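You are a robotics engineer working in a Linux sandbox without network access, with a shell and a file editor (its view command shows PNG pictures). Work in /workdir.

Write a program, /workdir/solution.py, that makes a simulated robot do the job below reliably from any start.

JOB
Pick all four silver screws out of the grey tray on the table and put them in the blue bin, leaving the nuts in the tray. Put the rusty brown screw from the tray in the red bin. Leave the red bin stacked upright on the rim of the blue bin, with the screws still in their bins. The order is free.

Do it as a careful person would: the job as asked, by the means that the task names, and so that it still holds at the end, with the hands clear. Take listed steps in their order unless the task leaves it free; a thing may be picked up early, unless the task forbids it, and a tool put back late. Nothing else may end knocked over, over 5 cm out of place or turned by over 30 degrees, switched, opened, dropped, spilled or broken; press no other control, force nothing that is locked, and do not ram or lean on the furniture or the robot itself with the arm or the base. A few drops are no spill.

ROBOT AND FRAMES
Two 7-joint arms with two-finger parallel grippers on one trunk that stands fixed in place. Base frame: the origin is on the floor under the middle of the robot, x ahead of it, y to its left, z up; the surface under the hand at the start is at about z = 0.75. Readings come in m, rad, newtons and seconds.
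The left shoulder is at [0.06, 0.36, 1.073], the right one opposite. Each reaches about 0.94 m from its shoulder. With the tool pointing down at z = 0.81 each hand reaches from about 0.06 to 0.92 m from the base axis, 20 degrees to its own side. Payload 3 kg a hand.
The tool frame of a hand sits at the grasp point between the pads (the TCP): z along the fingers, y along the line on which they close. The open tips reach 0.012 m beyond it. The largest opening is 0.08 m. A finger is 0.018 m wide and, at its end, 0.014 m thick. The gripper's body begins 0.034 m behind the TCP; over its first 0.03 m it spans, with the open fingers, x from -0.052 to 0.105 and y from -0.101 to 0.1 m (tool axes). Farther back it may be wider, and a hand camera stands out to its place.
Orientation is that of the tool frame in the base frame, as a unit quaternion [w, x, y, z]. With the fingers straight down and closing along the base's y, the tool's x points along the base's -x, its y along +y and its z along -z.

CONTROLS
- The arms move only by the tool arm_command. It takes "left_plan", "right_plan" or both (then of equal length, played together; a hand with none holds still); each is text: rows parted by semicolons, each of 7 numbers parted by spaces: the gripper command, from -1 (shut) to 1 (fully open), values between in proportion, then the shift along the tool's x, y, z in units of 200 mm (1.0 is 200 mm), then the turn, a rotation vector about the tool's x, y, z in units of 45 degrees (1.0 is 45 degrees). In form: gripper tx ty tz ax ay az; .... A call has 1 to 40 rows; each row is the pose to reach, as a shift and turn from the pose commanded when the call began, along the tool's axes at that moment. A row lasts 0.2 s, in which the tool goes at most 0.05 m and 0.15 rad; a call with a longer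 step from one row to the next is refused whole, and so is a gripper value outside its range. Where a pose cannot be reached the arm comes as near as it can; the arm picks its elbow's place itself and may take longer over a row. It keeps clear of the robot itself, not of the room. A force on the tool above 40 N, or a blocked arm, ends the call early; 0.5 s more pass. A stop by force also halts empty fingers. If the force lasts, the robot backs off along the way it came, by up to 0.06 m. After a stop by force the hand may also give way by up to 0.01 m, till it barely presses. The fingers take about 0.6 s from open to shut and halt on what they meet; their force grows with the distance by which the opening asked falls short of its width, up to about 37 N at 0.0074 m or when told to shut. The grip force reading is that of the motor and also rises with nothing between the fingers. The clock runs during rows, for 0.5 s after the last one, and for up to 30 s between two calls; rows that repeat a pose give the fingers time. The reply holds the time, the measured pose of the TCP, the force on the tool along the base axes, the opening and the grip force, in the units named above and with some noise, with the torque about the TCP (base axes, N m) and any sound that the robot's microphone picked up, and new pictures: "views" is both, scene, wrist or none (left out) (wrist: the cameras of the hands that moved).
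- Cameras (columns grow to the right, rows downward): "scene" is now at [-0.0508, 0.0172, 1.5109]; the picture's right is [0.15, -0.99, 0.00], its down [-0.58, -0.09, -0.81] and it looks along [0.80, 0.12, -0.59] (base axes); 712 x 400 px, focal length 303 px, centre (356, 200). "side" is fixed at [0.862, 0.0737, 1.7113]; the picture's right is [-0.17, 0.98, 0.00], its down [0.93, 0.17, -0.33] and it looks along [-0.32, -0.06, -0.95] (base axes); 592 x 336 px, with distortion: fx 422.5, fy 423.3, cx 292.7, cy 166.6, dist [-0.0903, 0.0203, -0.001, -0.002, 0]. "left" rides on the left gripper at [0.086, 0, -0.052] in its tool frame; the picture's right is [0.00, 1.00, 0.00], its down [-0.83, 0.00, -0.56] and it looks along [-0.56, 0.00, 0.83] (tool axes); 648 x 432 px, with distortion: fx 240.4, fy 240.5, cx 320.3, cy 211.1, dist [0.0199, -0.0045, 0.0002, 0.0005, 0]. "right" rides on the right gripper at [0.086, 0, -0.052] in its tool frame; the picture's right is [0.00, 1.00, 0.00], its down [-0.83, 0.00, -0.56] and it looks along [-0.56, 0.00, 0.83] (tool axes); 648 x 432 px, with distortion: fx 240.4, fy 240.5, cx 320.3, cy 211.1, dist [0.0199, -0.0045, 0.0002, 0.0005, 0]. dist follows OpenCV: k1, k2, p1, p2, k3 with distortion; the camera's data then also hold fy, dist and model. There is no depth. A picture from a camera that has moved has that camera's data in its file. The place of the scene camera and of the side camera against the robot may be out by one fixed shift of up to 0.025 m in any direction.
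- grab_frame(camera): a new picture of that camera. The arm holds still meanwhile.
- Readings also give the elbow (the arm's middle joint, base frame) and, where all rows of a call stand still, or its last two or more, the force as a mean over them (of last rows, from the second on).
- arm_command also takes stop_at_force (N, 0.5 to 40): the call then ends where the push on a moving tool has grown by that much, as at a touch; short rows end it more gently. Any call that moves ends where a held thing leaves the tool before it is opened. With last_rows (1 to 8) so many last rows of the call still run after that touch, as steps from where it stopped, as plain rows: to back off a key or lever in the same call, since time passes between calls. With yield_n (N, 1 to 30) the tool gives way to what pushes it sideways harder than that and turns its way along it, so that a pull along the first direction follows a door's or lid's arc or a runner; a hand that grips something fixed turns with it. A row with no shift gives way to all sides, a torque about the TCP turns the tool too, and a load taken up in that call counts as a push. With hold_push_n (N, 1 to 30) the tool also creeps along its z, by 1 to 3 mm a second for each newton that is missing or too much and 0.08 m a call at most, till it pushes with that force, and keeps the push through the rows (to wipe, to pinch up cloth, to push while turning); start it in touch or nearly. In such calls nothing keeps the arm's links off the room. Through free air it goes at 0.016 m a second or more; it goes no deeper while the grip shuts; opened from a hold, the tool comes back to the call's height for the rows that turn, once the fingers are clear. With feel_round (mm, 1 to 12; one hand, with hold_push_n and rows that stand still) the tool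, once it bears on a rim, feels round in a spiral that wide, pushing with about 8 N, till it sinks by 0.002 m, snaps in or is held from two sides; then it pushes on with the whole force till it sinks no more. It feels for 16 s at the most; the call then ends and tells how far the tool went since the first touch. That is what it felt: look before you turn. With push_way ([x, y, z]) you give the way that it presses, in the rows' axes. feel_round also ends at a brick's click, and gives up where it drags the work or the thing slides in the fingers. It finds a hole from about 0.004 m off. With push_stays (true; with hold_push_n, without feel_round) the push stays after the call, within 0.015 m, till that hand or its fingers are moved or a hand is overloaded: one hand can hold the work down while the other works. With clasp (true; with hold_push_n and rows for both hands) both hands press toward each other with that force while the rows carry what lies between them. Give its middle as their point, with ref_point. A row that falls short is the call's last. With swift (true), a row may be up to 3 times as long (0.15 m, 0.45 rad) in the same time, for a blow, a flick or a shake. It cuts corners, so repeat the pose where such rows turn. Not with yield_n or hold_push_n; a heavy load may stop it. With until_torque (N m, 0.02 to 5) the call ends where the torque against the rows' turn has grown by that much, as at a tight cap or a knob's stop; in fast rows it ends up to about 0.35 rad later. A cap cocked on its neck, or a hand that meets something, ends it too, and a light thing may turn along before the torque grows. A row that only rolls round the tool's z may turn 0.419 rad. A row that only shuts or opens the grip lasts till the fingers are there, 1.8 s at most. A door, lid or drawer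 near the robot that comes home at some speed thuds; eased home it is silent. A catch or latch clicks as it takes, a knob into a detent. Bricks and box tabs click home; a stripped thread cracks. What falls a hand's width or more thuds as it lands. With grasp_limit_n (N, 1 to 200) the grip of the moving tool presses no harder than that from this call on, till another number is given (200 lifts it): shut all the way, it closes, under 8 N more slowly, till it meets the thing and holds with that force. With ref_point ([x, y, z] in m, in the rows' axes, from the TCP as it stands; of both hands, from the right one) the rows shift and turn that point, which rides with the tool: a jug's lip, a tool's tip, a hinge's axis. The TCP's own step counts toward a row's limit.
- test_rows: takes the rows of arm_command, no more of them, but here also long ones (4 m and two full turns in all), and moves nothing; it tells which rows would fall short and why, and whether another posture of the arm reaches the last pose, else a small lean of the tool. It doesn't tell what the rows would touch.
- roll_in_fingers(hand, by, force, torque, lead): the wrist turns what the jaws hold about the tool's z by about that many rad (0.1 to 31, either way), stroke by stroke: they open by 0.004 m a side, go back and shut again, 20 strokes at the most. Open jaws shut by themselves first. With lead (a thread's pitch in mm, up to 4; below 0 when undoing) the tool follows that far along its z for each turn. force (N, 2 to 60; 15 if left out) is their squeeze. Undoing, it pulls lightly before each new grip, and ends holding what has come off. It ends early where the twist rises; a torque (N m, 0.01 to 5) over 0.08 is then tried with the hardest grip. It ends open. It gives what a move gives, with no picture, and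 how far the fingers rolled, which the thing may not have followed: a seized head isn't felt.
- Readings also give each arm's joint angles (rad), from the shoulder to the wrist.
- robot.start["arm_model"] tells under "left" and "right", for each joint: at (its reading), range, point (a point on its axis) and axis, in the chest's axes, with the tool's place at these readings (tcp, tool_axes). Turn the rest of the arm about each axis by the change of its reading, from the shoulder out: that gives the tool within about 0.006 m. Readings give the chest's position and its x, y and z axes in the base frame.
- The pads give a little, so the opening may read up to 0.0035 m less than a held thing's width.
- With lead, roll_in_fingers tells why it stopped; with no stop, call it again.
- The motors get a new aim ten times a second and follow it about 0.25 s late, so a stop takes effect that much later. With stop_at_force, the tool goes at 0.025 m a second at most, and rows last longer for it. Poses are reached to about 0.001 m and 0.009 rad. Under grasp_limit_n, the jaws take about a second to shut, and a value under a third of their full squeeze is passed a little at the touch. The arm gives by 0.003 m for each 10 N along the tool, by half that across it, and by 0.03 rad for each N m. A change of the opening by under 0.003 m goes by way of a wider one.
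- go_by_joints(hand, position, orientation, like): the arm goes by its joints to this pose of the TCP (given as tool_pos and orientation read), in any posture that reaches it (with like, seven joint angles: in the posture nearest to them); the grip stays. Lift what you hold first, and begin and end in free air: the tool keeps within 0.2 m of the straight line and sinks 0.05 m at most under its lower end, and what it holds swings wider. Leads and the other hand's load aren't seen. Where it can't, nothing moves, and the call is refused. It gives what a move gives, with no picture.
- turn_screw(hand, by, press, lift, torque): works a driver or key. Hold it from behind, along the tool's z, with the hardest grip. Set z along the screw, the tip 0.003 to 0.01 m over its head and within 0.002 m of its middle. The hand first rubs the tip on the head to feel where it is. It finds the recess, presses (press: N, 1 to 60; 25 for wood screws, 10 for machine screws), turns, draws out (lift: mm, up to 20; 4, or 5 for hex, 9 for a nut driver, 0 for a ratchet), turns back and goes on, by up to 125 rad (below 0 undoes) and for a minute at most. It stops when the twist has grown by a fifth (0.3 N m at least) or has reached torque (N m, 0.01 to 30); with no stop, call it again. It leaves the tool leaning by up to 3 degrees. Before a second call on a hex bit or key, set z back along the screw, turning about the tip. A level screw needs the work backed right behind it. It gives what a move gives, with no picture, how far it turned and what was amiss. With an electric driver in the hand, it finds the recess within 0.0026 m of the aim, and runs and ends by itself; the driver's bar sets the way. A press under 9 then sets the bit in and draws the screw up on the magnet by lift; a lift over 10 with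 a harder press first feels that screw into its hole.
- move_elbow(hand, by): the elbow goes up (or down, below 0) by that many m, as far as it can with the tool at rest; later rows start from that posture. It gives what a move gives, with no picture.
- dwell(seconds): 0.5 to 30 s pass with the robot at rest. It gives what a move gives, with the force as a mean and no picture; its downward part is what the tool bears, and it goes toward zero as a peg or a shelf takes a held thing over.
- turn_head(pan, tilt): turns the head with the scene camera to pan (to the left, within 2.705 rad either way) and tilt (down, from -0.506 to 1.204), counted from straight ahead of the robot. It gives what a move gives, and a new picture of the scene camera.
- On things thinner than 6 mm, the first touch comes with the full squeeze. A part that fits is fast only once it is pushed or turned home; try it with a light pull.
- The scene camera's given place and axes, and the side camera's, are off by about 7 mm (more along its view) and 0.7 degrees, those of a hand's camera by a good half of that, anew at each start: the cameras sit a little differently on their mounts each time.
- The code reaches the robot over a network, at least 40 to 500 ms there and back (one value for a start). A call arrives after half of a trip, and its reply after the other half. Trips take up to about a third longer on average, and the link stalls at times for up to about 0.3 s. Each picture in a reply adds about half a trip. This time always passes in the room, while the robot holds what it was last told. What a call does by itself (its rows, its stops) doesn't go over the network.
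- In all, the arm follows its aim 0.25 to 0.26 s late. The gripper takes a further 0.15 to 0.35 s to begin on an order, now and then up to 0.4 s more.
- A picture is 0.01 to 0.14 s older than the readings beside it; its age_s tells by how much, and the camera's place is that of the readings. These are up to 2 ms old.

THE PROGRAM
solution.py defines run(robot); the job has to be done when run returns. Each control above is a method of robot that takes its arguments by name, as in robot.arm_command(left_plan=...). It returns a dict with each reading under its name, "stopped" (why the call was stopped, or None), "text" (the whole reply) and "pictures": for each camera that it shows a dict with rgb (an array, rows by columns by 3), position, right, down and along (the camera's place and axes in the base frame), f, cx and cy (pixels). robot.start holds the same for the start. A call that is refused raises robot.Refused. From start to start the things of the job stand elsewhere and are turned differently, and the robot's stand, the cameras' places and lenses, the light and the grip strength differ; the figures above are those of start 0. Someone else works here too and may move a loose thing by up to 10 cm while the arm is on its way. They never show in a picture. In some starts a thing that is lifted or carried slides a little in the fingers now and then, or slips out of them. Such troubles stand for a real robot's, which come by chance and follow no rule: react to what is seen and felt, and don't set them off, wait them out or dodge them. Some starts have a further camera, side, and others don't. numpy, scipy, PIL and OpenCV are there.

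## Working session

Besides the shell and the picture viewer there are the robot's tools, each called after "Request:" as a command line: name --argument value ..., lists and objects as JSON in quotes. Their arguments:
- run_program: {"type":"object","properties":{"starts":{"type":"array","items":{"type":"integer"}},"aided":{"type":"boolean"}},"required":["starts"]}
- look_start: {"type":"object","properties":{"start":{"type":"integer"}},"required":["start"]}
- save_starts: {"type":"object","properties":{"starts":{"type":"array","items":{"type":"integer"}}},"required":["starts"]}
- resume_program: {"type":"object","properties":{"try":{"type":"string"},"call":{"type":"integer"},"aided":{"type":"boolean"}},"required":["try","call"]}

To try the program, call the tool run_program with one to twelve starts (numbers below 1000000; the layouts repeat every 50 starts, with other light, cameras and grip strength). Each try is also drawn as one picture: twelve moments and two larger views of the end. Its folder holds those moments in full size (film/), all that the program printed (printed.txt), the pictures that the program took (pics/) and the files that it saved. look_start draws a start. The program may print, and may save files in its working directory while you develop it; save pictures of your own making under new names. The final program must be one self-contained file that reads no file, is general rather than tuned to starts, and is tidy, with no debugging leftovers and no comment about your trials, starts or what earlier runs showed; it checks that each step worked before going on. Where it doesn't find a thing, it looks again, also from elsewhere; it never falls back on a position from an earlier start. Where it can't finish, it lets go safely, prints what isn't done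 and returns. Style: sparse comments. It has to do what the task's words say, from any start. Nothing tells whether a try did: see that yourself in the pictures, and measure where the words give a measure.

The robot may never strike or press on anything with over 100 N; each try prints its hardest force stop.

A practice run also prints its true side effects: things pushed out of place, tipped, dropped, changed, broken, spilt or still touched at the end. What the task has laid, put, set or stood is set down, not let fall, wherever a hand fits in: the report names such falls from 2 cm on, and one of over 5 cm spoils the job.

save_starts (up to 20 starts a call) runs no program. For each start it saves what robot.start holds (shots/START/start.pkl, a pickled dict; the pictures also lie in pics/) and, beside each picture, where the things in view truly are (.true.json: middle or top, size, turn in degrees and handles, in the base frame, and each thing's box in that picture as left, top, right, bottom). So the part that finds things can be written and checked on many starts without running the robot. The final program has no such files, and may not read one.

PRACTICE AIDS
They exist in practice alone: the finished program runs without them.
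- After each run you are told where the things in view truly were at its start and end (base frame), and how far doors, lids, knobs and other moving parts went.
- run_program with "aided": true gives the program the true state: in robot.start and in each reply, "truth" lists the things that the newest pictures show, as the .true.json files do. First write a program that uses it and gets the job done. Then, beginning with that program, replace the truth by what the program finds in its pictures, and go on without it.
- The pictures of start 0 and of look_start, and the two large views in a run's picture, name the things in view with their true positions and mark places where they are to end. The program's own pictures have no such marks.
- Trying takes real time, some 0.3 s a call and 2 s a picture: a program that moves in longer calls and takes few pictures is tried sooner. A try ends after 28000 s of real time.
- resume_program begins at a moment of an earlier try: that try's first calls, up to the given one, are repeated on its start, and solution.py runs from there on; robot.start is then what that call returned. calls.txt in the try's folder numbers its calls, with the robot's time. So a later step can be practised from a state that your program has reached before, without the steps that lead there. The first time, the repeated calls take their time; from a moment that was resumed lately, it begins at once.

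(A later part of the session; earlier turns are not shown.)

View /workdir/v/a.png

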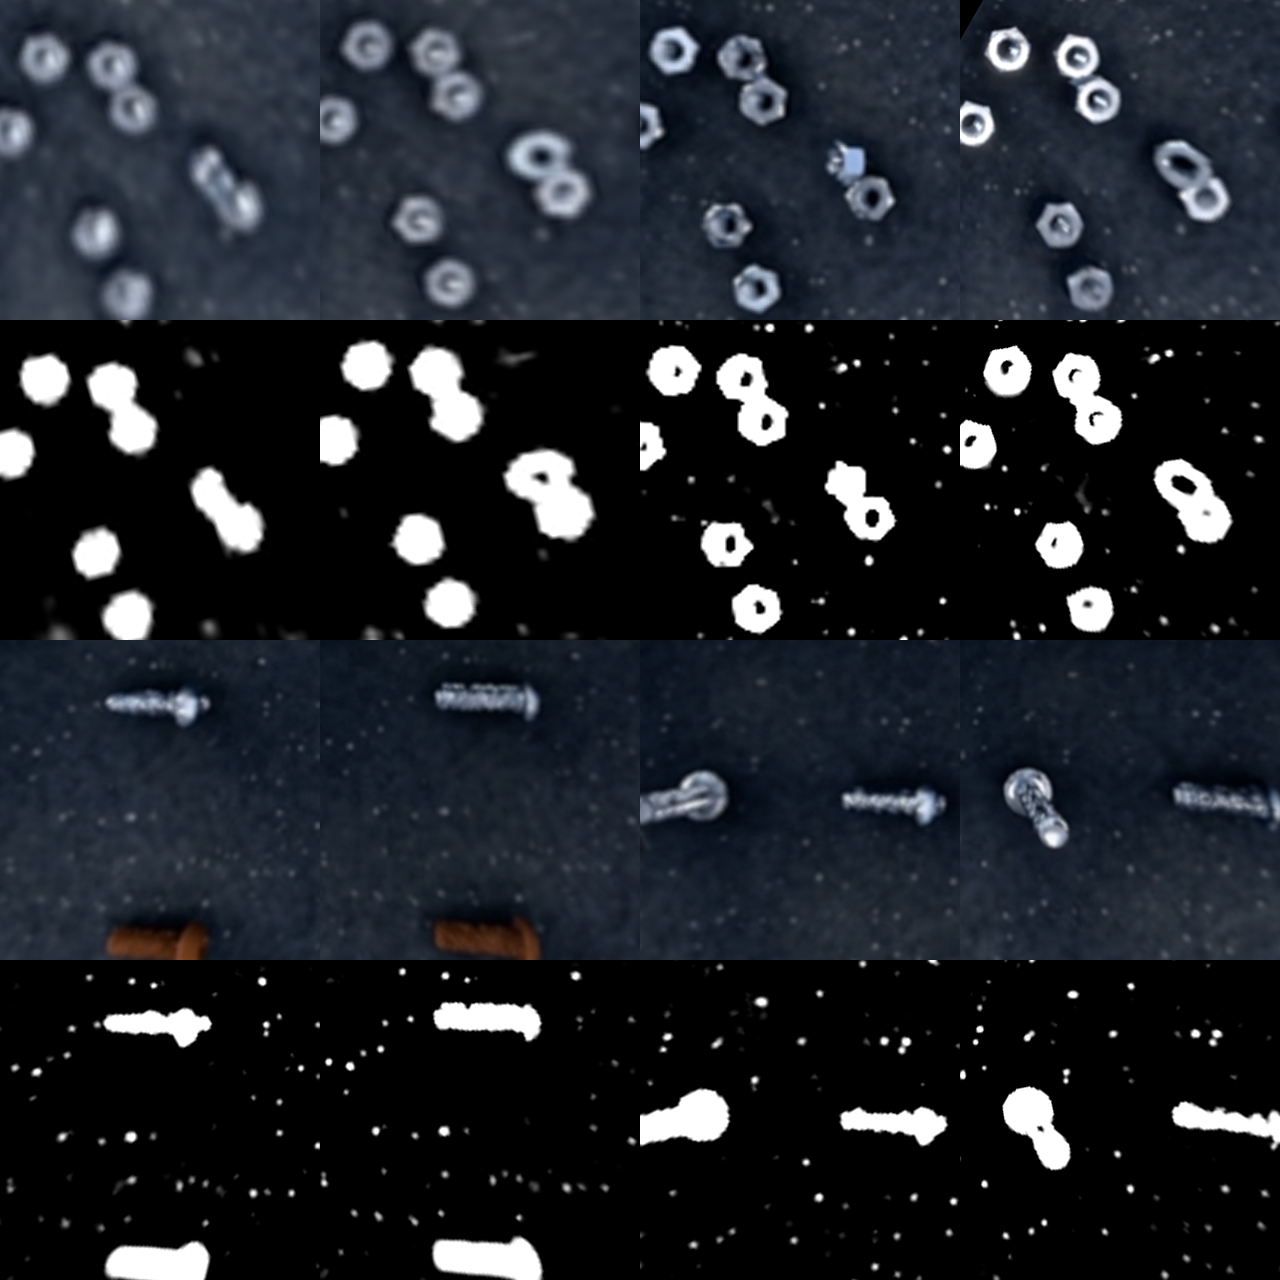

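```bash
cd /workdir && ls && wc -l src/*.py dev/*.py && cat build.sh && cat src/c_parts.py
```

```text
build.sh
dev
mont.py
pics
runs
shots
solution.py
src
start0
summ.py
tr.sh
v
   159 src/a_head.py
   300 src/b_vision.py
    95 src/c_parts.py
   229 src/d_motion.py
   458 src/e_job.py
    87 dev/c_old.py
    32 dev/cal0.py
    11 dev/crop.py
    34 dev/dv.py
    40 dev/fitdims.py
    28 dev/fitdims2.py
    22 dev/rect.py
     3 dev/sub.py
     7 dev/t1.py
    13 dev/t10.py
    20 dev/t2.py
    24 dev/t3.py
    36 dev/t4.py
    13 dev/t5.py
    17 dev/t6.py
    18 dev/t7.py
    35 dev/t8.py
    13 dev/t9.py
    25 dev/t_bin.py
    12 dev/t_lip.py
    21 dev/t_pad.py
    20 dev/t_pad2.py
    10 dev/t_parts0.py
    31 dev/t_plan.py
    15 dev/t_tray.py
   160 dev/wrap.py
    23 dev/x1.py
    57 dev/xlib.py
  2068 total
#!/bin/bash
cd /workdir
cat src/[a-e]_*.py > solution.py
if [ "$1" != final ]; then echo -e "\n\nOVERRIDE = ${1:-False}" >> solution.py; cat dev/wrap.py >> solution.py; [ -n "$2" ] && cat $2 >> solution.py; fi
python3 -c "import solution" && wc -l solution.py


# ---------------------------------------------------------------- screws and nuts

class Part:
    """A nut or a screw on a level surface; its x axis points to a screw's head."""

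    SCREW = [rod((-12, 3), (8.5, 3)), rod((8.5, 5.6), (9.5, 5.6), (12, 2.5))]
    NUT = [rod((-2.5, 5.4), (2.5, 5.4))]
    REST = {"lying": (-7.5 * DEG, 4.5 * MM), "standing": (90 * DEG, 12 * MM), "nut": (-90 * DEG, 2.5 * MM)}

    def __init__(self, form, yaw, spot, score=0.0, colour=None):
        self.form, self.yaw, self.spot, self.score, self.colour = form, yaw, spot, score, colour
        pitch, height = self.REST[form]
        self.pose = Pose(spot + UP * height, about(UP, yaw) @ about(Y, pitch))
        self.pieces = [self.pose.apply(piece) for piece in (self.NUT if form == "nut" else self.SCREW)]
        self.axis = self.pose.apply(np.outer(span(9 * MM, 3 * MM) * (form != "nut"), X))

    def gap(self, other):
        return norm(self.axis[:, None, :2] - other.axis[:, :2]).min()

    def contrast(self, view, evidence, spots):
        """How much more evidence lies inside the part's outline than round it, were it at each of the spots."""
        centre = view.project(self.spot)
        pixel = norm(view.project(self.spot + view.pose.R[:, 0] * MM) - centre)
        half = int(np.clip(32 * pixel, 8, 120))
        inside = fill((6 * half + 3,) * 2, [(view.project(piece) - centre + half) * 3 + 1 for piece in self.pieces])
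        apart = cv2.distanceTransform((~inside).astype(np.uint8), cv2.DIST_L2, 3) / (3 * pixel)
        band = (apart > 0.7) & (apart < 3.5)
        kernel = inside / inside.sum() - band / band.sum()
        kernel = cv2.resize(kernel, (2 * half + 1,) * 2, interpolation=cv2.INTER_AREA) * 9
        pixels = view.project(spots)
        low = np.clip(pixels.min(axis=0) - half - 2, 0, np.array(evidence.shape[::-1]) - 2).astype(int)
        high = np.maximum(pixels.max(axis=0) + half + 3, low + 2).astype(int)
        window = evidence[low[1]:high[1], low[0]:high[0]]
        return sample(cv2.filter2D(window, -1, kernel, borderType=cv2.BORDER_CONSTANT), pixels - low)


FORMS = [("nut", 0.0), ("standing", 0.0)] + [("lying", yaw) for yaw in np.arange(0, 360, 10) * DEG]


def on_foam(spot):
    return spot[2] > TABLE + FOAM / 2


def standing_out(view, foam):
    """For each pixel: how clearly it differs from the surface round it, and how much it looks like rust."""
    ground = cv2.medianBlur(view.rgb.astype(np.uint8), 45).astype(np.float32)
    ratio = np.log((cv2.GaussianBlur(view.rgb, (0, 0), 0.6) + 15) / (ground + 15))
    redness = ratio[..., 0] - ratio[..., 2]
    if foam:
        return np.clip((np.maximum(ratio.max(axis=2), 0.8 * redness) - 0.2) / 0.35, 0, 1), redness - 0.55
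    return np.clip((np.abs(redness) + 0.3 * np.abs(ratio[..., 1]) - 0.1) / 0.2, 0, 1), redness - 0.1


def distinct(parts, gap):
    kept = []
    for part in sorted(parts, key=lambda part: -part.score):
        if all(part.gap(other) > gap for other in kept):
            kept.append(part)
    return kept


def find_parts(views, masks, middle, radius, forms):
    """The parts on the level of `middle`, clearest first. The masks tell where each view shows that level."""
    axis = span(radius, MM)
    spots = middle + np.stack(np.meshgrid(axis, axis, [0]), axis=-1)[:, :, 0]
    images = [standing_out(view, on_foam(middle)) for view in views]
    evidence = [image[0] * mask for image, mask in zip(images, masks)]
    shown = np.array([sample(mask, view.project(spots)) > 0.9 for view, mask in zip(views, masks)])
    hints = np.array([sample(cv2.GaussianBlur(image, (0, 0), 1.5), view.project(spots + UP * 3 * MM))
                      for view, image in zip(views, evidence)])
    enough = shown.sum(axis=0) >= min(2, len(views))
    seeds = enough & ((hints * shown).sum(axis=0) > 0.45 * shown.sum(axis=0))
    candidates = []
    for blob in blobs(morph(morph(seeds, cv2.MORPH_OPEN, 1), cv2.MORPH_DILATE, 5) & enough, 30)[:40]:
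        near, weight = spots[blob], shown[:, blob]
        for form, yaw in forms:
            model = Part(form, yaw, near.mean(axis=0))
            scores = np.array([model.contrast(view, image, near) if seen.any() else np.zeros(len(near))
                               for view, image, seen in zip(views, evidence, weight)])
            score = ((scores * weight).sum(axis=0) / weight.sum(axis=0) + np.where(weight, scores, 1).min(axis=0)) / 2
            while score.max() > 0.3:
                best = score.argmax()
                part = Part(form, yaw, near[best], score[best])
                rust = [np.median(sample(image[1], view.project(part.axis))) for view, image in zip(views, images)]
                part.colour = "rusty" if weight[:, best] @ rust > 0 else "silver"
                candidates.append(part)
                score[norm(near - part.spot) < 8 * MM] = 0
    nuts = distinct([part for part in candidates if part.form == "nut" and part.colour == "silver"], 8 * MM)
    screws = distinct([part for part in candidates if part.form != "nut"], 6 * MM)
    for screw in screws:
        screw.score -= 0.65 * sum(nut.score - 0.3 for nut in nuts if nut.gap(screw) < 6 * MM)
    screws = distinct([screw for screw in screws if screw.score > 0.35], 6 * MM)
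    return screws + [nut for nut in nuts if all(nut.gap(screw) > 7 * MM for screw in screws)]
```

```bash
cd /workdir && cat src/a_head.py src/b_vision.py
```

```text
"""Sort the screws from the tray into the two bins and stack the red bin on the blue one."""
import itertools

import cv2
import numpy as np
from scipy.optimize import least_squares
from scipy.spatial.transform import Rotation

MM = 0.001
DEG = np.pi / 180
X, Y, UP = np.eye(3)
DOWN = np.diag([-1.0, 1.0, -1.0])
TABLE = 0.75
TALL = TABLE + 0.27

TRAY_OUTER = np.array([199, 149]) * MM
TRAY_INNER = np.array([183, 134]) * MM
TRAY_RIM, FOAM = 118.5 * MM, 64 * MM

# A bin's frame: x toward its low front, z up from the middle of its footprint.
BIN_FRONT = [(48, 75), (53, 72.7), (60, 68.7), (65.6, 63), (71, 55), (75.5, 46), (83.3, 30)]
BIN_RIM, BIN_LEDGE, BIN_FLOOR = 75 * MM, 69.5 * MM, 3 * MM
BIN_FOOT = 47.5 * MM


class Trouble(Exception):
    """A step did not work; the caller may try again."""


# ---------------------------------------------------------------- geometry

def turn(vector):
    return Rotation.from_rotvec(vector).as_matrix()


def about(axis, angle):
    return turn(np.multiply.outer(angle, axis))


def rotation_vector(R):
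    return Rotation.from_matrix(R).as_rotvec()


def wrap(angle):
    return (angle + np.pi) % (2 * np.pi) - np.pi


def norm(vector):
    return np.linalg.norm(vector, axis=-1)


def grid(*axes):
    return np.array(list(itertools.product(*axes)), float)


def span(limit, step):
    return np.arange(-limit, limit + step / 2, step)


class Pose:
    """One pose, or an array of them."""

    def __init__(self, p, R):
        self.p, self.R = np.array(p, float), np.array(R, float)

    def __getitem__(self, index):
        return Pose(self.p[index], self.R[index])

    def __matmul__(self, other):
        return Pose(self.p + (self.R @ other.p[..., None])[..., 0], self.R @ other.R)

    def apply(self, points):
        turned = points @ np.swapaxes(self.R, -1, -2)
        return turned + (self.p if self.p.ndim < 2 or np.ndim(points) < 2 else self.p[:, None])

    def local(self, points):
        return (points - self.p) @ self.R

    def inverse(self):
        return Pose(-self.R.T @ self.p, self.R.T)

    def shifted(self, shift):
        return Pose(self.p + shift, self.R)

    def nudged(self, step):
        """Shifted by step[:3] and turned by step[3:] in its own axes."""
        step = np.asarray(step, float)
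        return self @ Pose(step[..., :3], turn(step[..., 3:]))

    def step_to(self, other):
        return np.concatenate([self.local(other.p), rotation_vector(self.R.T @ other.R)], axis=-1)


def line(start, end, pace=0.035):
    step = start.step_to(end)
    count = int(max(norm(step[:3]), norm(step[3:]) * 0.27) / pace) + 1
    return [start.nudged(step * (k + 1) / count) for k in range(count)]


def likeness(poses, pose):
    return np.exp(-(norm(poses.p - pose.p) / 0.05) ** 2 - 6 * (3 - (poses.R * pose.R).sum(axis=(-1, -2))))


def prism(outline, axis, low, high):
    return np.vstack([np.insert(np.array(outline, float), axis, end, axis=1) for end in (low, high)])


def bin_pieces():
    """Convex pieces that together give a bin's outline."""
    corner = [(-73.5 - 11.5 * np.sin(a), 39.5 + 11.5 * np.cos(a)) for a in np.linspace(0, np.pi / 2, 5)]
    edge = [[a, b, (b[0] - 4, b[1] - 3), (a[0] - 4, a[1] - 3)] for a, b in zip(BIN_FRONT, BIN_FRONT[1:])]
    cheek = [(u - 1, z - 1) for u, z in BIN_FRONT[:-1]] + [(76, 36), (40, 39.5), (40, 68)]
    pieces = [prism([(u, s * v) for u, v in corner + [(-70, 51)] for s in (1, -1)], 2, 68, 75),
              prism([(-75, 0), (52, 0), (81.5, 28), (72, 46), (-75, 46)], 1, -41, 41),
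              prism([(-78, 0), (-70, 0), (-70, 68), (-78, 68)], 1, -38, 38),
              np.vstack([prism(edge[-1], 1, -51, 51), prism([(85, 21.5), (80, 21.5)], 1, -43, 43)])]
    for s in (1, -1):
        pieces += [prism([(-74, 68), (-74, 75), (48, 75), (48, 68)], 1, s * 38, s * 51),
                   prism([(-75, 0), (45, 0), (45, 68), (-75, 68)], 1, s * 38, s * 41),
                   prism(cheek, 1, s * 38, s * 48.4)]
        pieces += [prism(quad, 1, s * 44, s * 51) for quad in edge[:-1]]
        pieces += [prism([(u - 10.5, s * 40), (u - 4, s * 47.8), (u + 4, s * 47.8), (u + 10.5, s * 40)], 2, 0, 68)
                   for u in (-62, -12, 38)]
    return [piece * MM for piece in pieces]


def rod(*rings):
    """Corners of a body of revolution about x, from (place, radius) pairs in mm."""
    return np.array([(x, r * np.cos(a), r * np.sin(a)) for x, r in rings for a in np.arange(12) * 30 * DEG]) * MM


def frame(x, y, behind):
    """Points round a rectangle that lies `behind` mm behind the TCP."""
    xs, ys = (np.linspace(low, high, int(np.ceil((high - low) / 8)) + 1) for low, high in (x, y))
    return np.vstack([grid(xs, y, [-behind]), grid(x, ys[1:-1], [-behind])]) * MM


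def fingers(opening):
    pad = opening / 2 / MM
    one = np.vstack([frame((-9, 9), (pad, pad + 14), -12), frame((-10, 10), (pad, pad + 17), 4),
                     frame((-11, 11), (pad, pad + 26), 18), frame((-11, 11), (pad, pad + 26), 34)])
    return [one, one * [1, -1, 1]]


def attitudes(yaw, pitch=0.0, roll=0.0):
    """The tool pointing down, rolled about its x, pitched, then yawed."""
    return about(UP, yaw) @ about(Y, pitch) @ about(X, roll) @ DOWN


HAND = np.vstack([frame((-17, 17), (-95, 95), 34), frame((-23, 23), (-101, 101), 41),
                  frame((-32, 32), (-101, 101), 72), frame((-52, -20), (-20, 20), 44.5),
                  frame((45, 65), (-10, 10), 72), *(frame((70, 104), (-20, 20), z) for z in (49, 57, 65, 75)),
                  rod((-110, 50), (-170, 55), (-230, 60))[:, ::-1]])
CAMERA = np.array([86, 0, -52]) * MM
TIP = 12 * MM
EMPTY, SCREW_OPENING, BIN_OPENING = 2.5 * MM, 22 * MM, 32 * MM
NOTHING = np.zeros((0, 3))
YAWS = np.arange(0, 360, 15) * DEG


# ---------------------------------------------------------------- pictures

def disc(radius):
    return cv2.getStructuringElement(cv2.MORPH_ELLIPSE, (2 * radius + 1, 2 * radius + 1))


def morph(mask, operation, radius):
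    return cv2.morphologyEx(mask.astype(np.uint8), operation, disc(radius)) > 0


def sample(image, pixels, outside=0.0):
    flat = np.asarray(pixels, np.float32).reshape(-1, 2)
    padded = np.resize(flat, (len(flat) // 1024 + 1, 1024, 2))
    values = cv2.remap(image.astype(np.float32), padded, None, cv2.INTER_LINEAR,
                       borderMode=cv2.BORDER_CONSTANT, borderValue=outside)
    return values.ravel()[:len(flat)].reshape(np.shape(pixels)[:-1])


def blobs(mask, least):
    _, labels, stats, _ = cv2.connectedComponentsWithStats(mask.astype(np.uint8))
    order = 1 + np.argsort(-stats[1:, cv2.CC_STAT_AREA])
    return [labels == k for k in order if stats[k, cv2.CC_STAT_AREA] >= least]


def centroid(mask):
    moments = cv2.moments(mask.astype(np.uint8))
    return np.array([moments["m10"], moments["m01"]]) / moments["m00"]


def fill(size, outlines):
    mask = np.zeros(size, np.uint8)
    for pixels in outlines:
        cv2.fillConvexPoly(mask, cv2.convexHull(np.round(pixels * 16).astype(np.int32)), 1, shift=4)
    return mask > 0


def on_bench(point):
    return 0.1 < point[0] < 1.1 and abs(point[1]) < 0.8


class View:
    """A picture with its camera. `mount` corrects the camera's pose; `cover` lists pieces that block the view."""

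    def __init__(self, picture, mount=np.zeros(6), cover=()):
        self.rgb = picture["rgb"].astype(np.float32)
        self.light = 255 * (self.rgb / 255) ** 1.6
        axes = np.column_stack([picture[key] for key in ("right", "down", "along")])
        self.pose = Pose(picture["position"], turn(rotation_vector(axes))).nudged(mount)
        self.focal = np.array([picture["f"], picture.get("fy", picture["f"])])
        self.centre = np.array([picture["cx"], picture["cy"]])
        self.dist = np.array(picture.get("dist", np.zeros(5)), float)
        self.covered = morph(self.draw(cover), cv2.MORPH_DILATE, 4)

    def project(self, points):
        q = self.pose.local(points)
        x, y = np.moveaxis(q[..., :2] / np.maximum(q[..., 2:], 1e-3), -1, 0)
        k1, k2, p1, p2, k3 = self.dist
        r2 = np.minimum(x * x + y * y, 3.5)
        gain = 1 + r2 * (k1 + r2 * (k2 + r2 * k3))
        bent = np.stack([x * gain + 2 * p1 * x * y + p2 * (r2 + 2 * x * x),
                         y * gain + 2 * p2 * x * y + p1 * (r2 + 2 * y * y)], -1)
        return np.clip(bent, -60, 60) * self.focal + self.centre

    def on_level(self, pixels, z):
        flat = ((np.array(pixels, float) - self.centre) / self.focal).reshape(-1, 1, 2)
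        flat = cv2.undistortPoints(flat, np.eye(3), self.dist).reshape(-1, 2)
        rays = np.column_stack([flat, np.ones(len(flat))]) @ self.pose.R.T
        return self.pose.p + rays * ((z - self.pose.p[2]) / np.minimum(rays[:, 2:], -1e-3))

    def draw(self, pieces):
        return fill(self.rgb.shape[:2], [self.project(piece) for piece in pieces])

    def shows(self, points):
        return sample(self.covered, self.project(points), 1) == 0

    def wood(self):
        r, g, b = np.moveaxis(cv2.GaussianBlur(self.rgb, (0, 0), 1.0), -1, 0)
        warmth, yellowness = (r - b) / (r + 10), (g - b) / np.maximum(r - b, 1)
        woody = (yellowness > 0.3) & (yellowness < 1.1) & (warmth > 0.1) & ~self.covered
        if woody.mean() < 0.05:
            return np.zeros_like(woody)
        usual = np.median(warmth[woody])
        return woody & (warmth > 0.6 * usual) & (warmth < usual + 0.3)


class Shape:
    """Something whose pose is found by laying its outline on edges in the pictures.

    Subclasses give `tone`, an image that falls across the outline, and `lines`, the outline's
    straight pieces as (start, end, outward direction)."""

    lines, play = (), 0.0

    def outline(self, view, pose):
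        """Points on the outline, in the shape's frame, with their outward normals in the picture."""
        points, normals = [], []
        for start, end, outward in self.lines:
            spots = np.linspace(start, end, 20)
            pixels = view.project(pose.apply(spots))
            across = np.gradient(pixels, axis=0)[:, ::-1] * [1, -1]
            side = np.sign((across * (view.project(pose.apply(spots + outward * MM)) - pixels)).sum(axis=1))
            points.append(spots)
            normals.append(across * (side / (norm(across) + 1e-9))[:, None])
        points, normals = np.vstack(points), np.vstack(normals)
        seen = view.shows(pose.apply(points))
        return points[seen], normals[seen]

    def leaves(self, view, line):
        return 1

    def align(self, view, pose, steps, width):
        """The best of the poses that lie the given steps away."""
        points, normals = self.outline(view, pose)
        if len(points) < 12:
            return pose
        tone = cv2.GaussianBlur(self.tone(view), (0, 0), width / 2)
        poses = pose.nudged(steps)
        pixels = view.project(poses.apply(points))
        fall = sample(tone, pixels - width * normals, np.nan) - sample(tone, pixels + width * normals, np.nan)
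        return poses[np.tanh(np.nan_to_num(fall) / tone.std()).sum(axis=1).argmax()]

    def edges(self, view, pose, reach):
        """Outline points, their normals and the pixel of the edge near each; NaN where there is none."""
        points, normals = self.outline(view, pose)
        if not len(points):
            return points, normals, normals
        pixels = view.project(pose.apply(points))
        steps = span(reach + 2, 0.5)
        line = pixels[:, None] + steps[:, None] * normals[:, None]
        profile = sample(self.tone(view), line, np.nan)
        fall = np.nan_to_num(profile[:, :-2] - profile[:, 2:])
        score = (fall * self.leaves(view, line))[:, 3:-3]
        window = score.argmax(axis=1)[:, None] + np.arange(7)
        weight = np.take_along_axis(fall, window, axis=1)
        weight = np.maximum(weight - 0.4 * weight[:, 3:4], 1e-6)
        offset = (weight * steps[1:-1][window]).sum(axis=1) / weight.sum(axis=1)
        offset[score.max(axis=1) < 3] = np.nan
        return points, normals, pixels + offset[:, None] * normals

    def refine(self, views, start, slack, reaches=(10, 5, 3, 3)):
        """Best pose near `start`, and the share of the outline that lies on edges there.

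        `slack` says how far off `start` may be in each of its six directions."""
        x = np.zeros(6)

        def gaps(x):
            pose = start.nudged(x * slack)
            return np.concatenate([((view.project(pose.apply(points)) - seen) * normals).sum(axis=1)
                                   / np.hypot(1, self.play * view.focal[0] / norm(pose.apply(points) - view.pose.p))
                                   for view, points, normals, seen in found])

        for reach in reaches:
            found = [(view, *self.edges(view, start.nudged(x * slack), reach)) for view in views]
            if np.isfinite(gaps(x)).sum() < 15:
                return start, 0.0
            x = least_squares(lambda x: np.append(np.nan_to_num(gaps(x)), x * 0.5), x, loss="soft_l1",
                              f_scale=max(reach / 8, 0.5), x_scale="jac", max_nfev=15).x
        return start.nudged(x * slack), np.mean(np.abs(gaps(x)) < 1.5)


class Pads(Shape):
    """The seams between the dark pads and the light fingers; they show how a hand camera sits."""

    SEAMS = np.array([[(7.6, 10.2, 8), (7.6, 10.2, -3)], [(6, 9.7, -4.4), (-8, 9.7, -4.4)]]) * MM

    def tone(self, view):
        return -view.light.mean(axis=2)

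    def mount(self, picture, tool, opening):
        view = View(picture)
        to_camera = view.pose.inverse() @ tool
        self.lines = [(*to_camera.apply((seam + Y * opening / 2) * [1, s, 1]), to_camera.R @ Y * s)
                      for seam in self.SEAMS for s in (1, -1)]
        shifts = span(12 * MM, 1.5 * MM)
        rough = self.align(view, view.pose, grid(shifts, shifts, shifts, [0], [0], [0]), 2.5)
        pose, share = self.refine([view], rough, np.repeat([0.01, 0.004], 3), (5, 3, 3))
        return pose.step_to(view.pose), share


class Box(Shape):
    """A container on the table. `patch` is the part of a picture that has its colour."""

    FLAT, FREE = np.array([0.02, 0.02, 0, 0, 0, 0.1]), np.repeat([0.02, 0.1], 3)
    pose, play = None, 0.7 * MM

    def placed(self, pose=None):
        return [(pose or self.pose).apply(piece) for piece in self.pieces]

    def guesses(self, view):
        """Poses at which the box covers a patch of its colour, best first."""
        level, ranked = TABLE + self.patch_level, []
        for blob in blobs(self.patch(view) & ~view.covered, 150)[:4]:
            middle = view.on_level(centroid(blob), level)[0]
            for yaw in self.yaws if on_bench(middle) else ():
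                pose = Pose([*middle[:2], TABLE], about(UP, yaw))
                for _ in range(4):
                    shape = self.shape(view, pose) & ~view.covered
                    if shape.any():
                        pose = pose.shifted(middle - view.on_level(centroid(shape), level)[0])
                ranked.append(((shape & blob).sum() / (shape | blob).sum(), pose))
        best = []
        for overlap, pose in sorted(ranked, key=lambda item: -item[0]):
            if overlap > 0.5 and all(np.trace(pose.R.T @ other.R) < 2.5 for other in best):
                best.append(pose)
        return best[:3]

    def fit(self, views, guess):
        shifts = span(20 * MM, 4 * MM)
        rough = self.align(views[-1], guess, grid(shifts, shifts, [0], [0], [0], span(6 * DEG, 2 * DEG)), 4)
        return self.refine(views, rough, self.FLAT)

    def find(self, views, hint):
        """Best pose and its share, starting from the hint and, if need be, from what the last view shows."""
        fits = [self.fit(views, hint)]
        if fits[0][1] < 0.9 or self.pose is None:
            fits += [self.fit(views, guess) for guess in self.guesses(views[-1])]
        return max(fits, key=lambda fit: fit[1])

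    def covers(self, points, margin=0.0):
        return (np.abs(self.pose.local(points)[..., :2]) < self.half + margin).all(axis=-1)


class Bin(Box):
    pieces = bin_pieces()
    yaws = np.arange(0, 360, 10) * DEG
    half, top = np.array([85, 51]) * MM, BIN_RIM
    patch_level, distance = 45 * MM, 0.2

    def __init__(self, colour):
        self.colour, self.name = colour, colour + " bin"

    def relief(self, u, v):
        wall = np.interp(u, *np.transpose(BIN_FRONT) * MM)
        floor = np.interp(u, np.array([45, 70, 71, 76, 85]) * MM, np.array([3, 22, 46, 46, 28]) * MM)
        return np.where((np.abs(v) > 39 * MM) | (u < -75 * MM), wall, floor)

    def tone(self, view):
        return view.light @ np.float32([1, -1.3, 0] if self.colour == "red" else [-1, 0, 1])

    def hue(self, view):
        r, g, b = np.moveaxis(view.rgb, -1, 0)
        if self.colour == "red":
            return (r - g > 0.36 * r + 4) & (g - b < 0.22 * (r - b)) & (r - b > 25)
        return (b - r > 0.25 * b + 10) & (b - g > 0.4 * (b - r)) & (b - g > 25)

    def patch(self, view):
        return morph(self.hue(view), cv2.MORPH_CLOSE, 2)

    def shape(self, view, pose):
        return view.draw(self.placed(pose))

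    def leaves(self, view, line):
        inside = sample(self.hue(view), line)
        return np.pad(inside[:, :-10] - inside[:, 10:], ((0, 0), (4, 4)), "edge") > 0.5

    def outline(self, view, pose):
        points, normals = [np.zeros((0, 3))], [np.zeros((0, 2))]
        for piece in self.pieces:
            pixels = view.project(pose.apply(piece))
            ring = cv2.convexHull(pixels.astype(np.float32), returnPoints=False).ravel()
            for i, j in zip(ring, np.roll(ring, -1)):
                side = pixels[j] - pixels[i]
                count = min(int(norm(side) / 3), 60)
                if count:
                    points.append(np.linspace(piece[i], piece[j], 2 * count + 1)[1::2])
                    normals.append(np.tile([side[1], -side[0]] / norm(side), (count, 1)))
        points, normals = np.vstack(points), np.vstack(normals)
        pixels, shape = view.project(pose.apply(points)), self.shape(view, pose)
        keep = (sample(shape, pixels + 2.2 * normals) < 0.3) & (sample(shape, pixels - 2 * normals) > 0.7)
        keep &= view.shows(pose.apply(points))
        return points[keep], normals[keep]


class Tray(Box):
    name = "tray"
    pieces = [prism(grid(*np.outer(TRAY_OUTER, [-1, 1])), 2, 0, TRAY_RIM)]
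    lines = [(np.append(half * (out + 0.88 * along), TRAY_RIM), np.append(half * (out - 0.88 * along), TRAY_RIM),
              np.append(side * out, 0))
             for half, side in ((TRAY_OUTER, 1), (TRAY_INNER, -1))
             for out, along in (np.eye(2), -np.eye(2), np.eye(2)[::-1], -np.eye(2)[::-1])]
    yaws = np.arange(-90, 90, 10) * DEG
    half, top = TRAY_OUTER, TRAY_RIM
    patch_level, distance = FOAM, 0.25

    def relief(self, u, v):
        return np.where((np.abs(u) < TRAY_INNER[0]) & (np.abs(v) < TRAY_INNER[1]), FOAM, TRAY_RIM)

    def tone(self, view):
        return view.light[..., 2]

    def patch(self, view):
        grey = cv2.medianBlur(view.rgb.max(axis=2).astype(np.uint8), 5)
        return morph(grey < 0.45 * np.percentile(grey, 85), cv2.MORPH_OPEN, 4)

    def shape(self, view, pose, inset=0.0):
        """Where the foam shows: both it and the tray's opening are in the line of sight."""
        corners = grid(*np.outer(TRAY_INNER - inset, [-1, 1]))
        foam, mouth = (view.draw([pose.apply(prism(corners, 2, z, z))]) for z in (FOAM, TRAY_RIM))
        return foam & mouth
```

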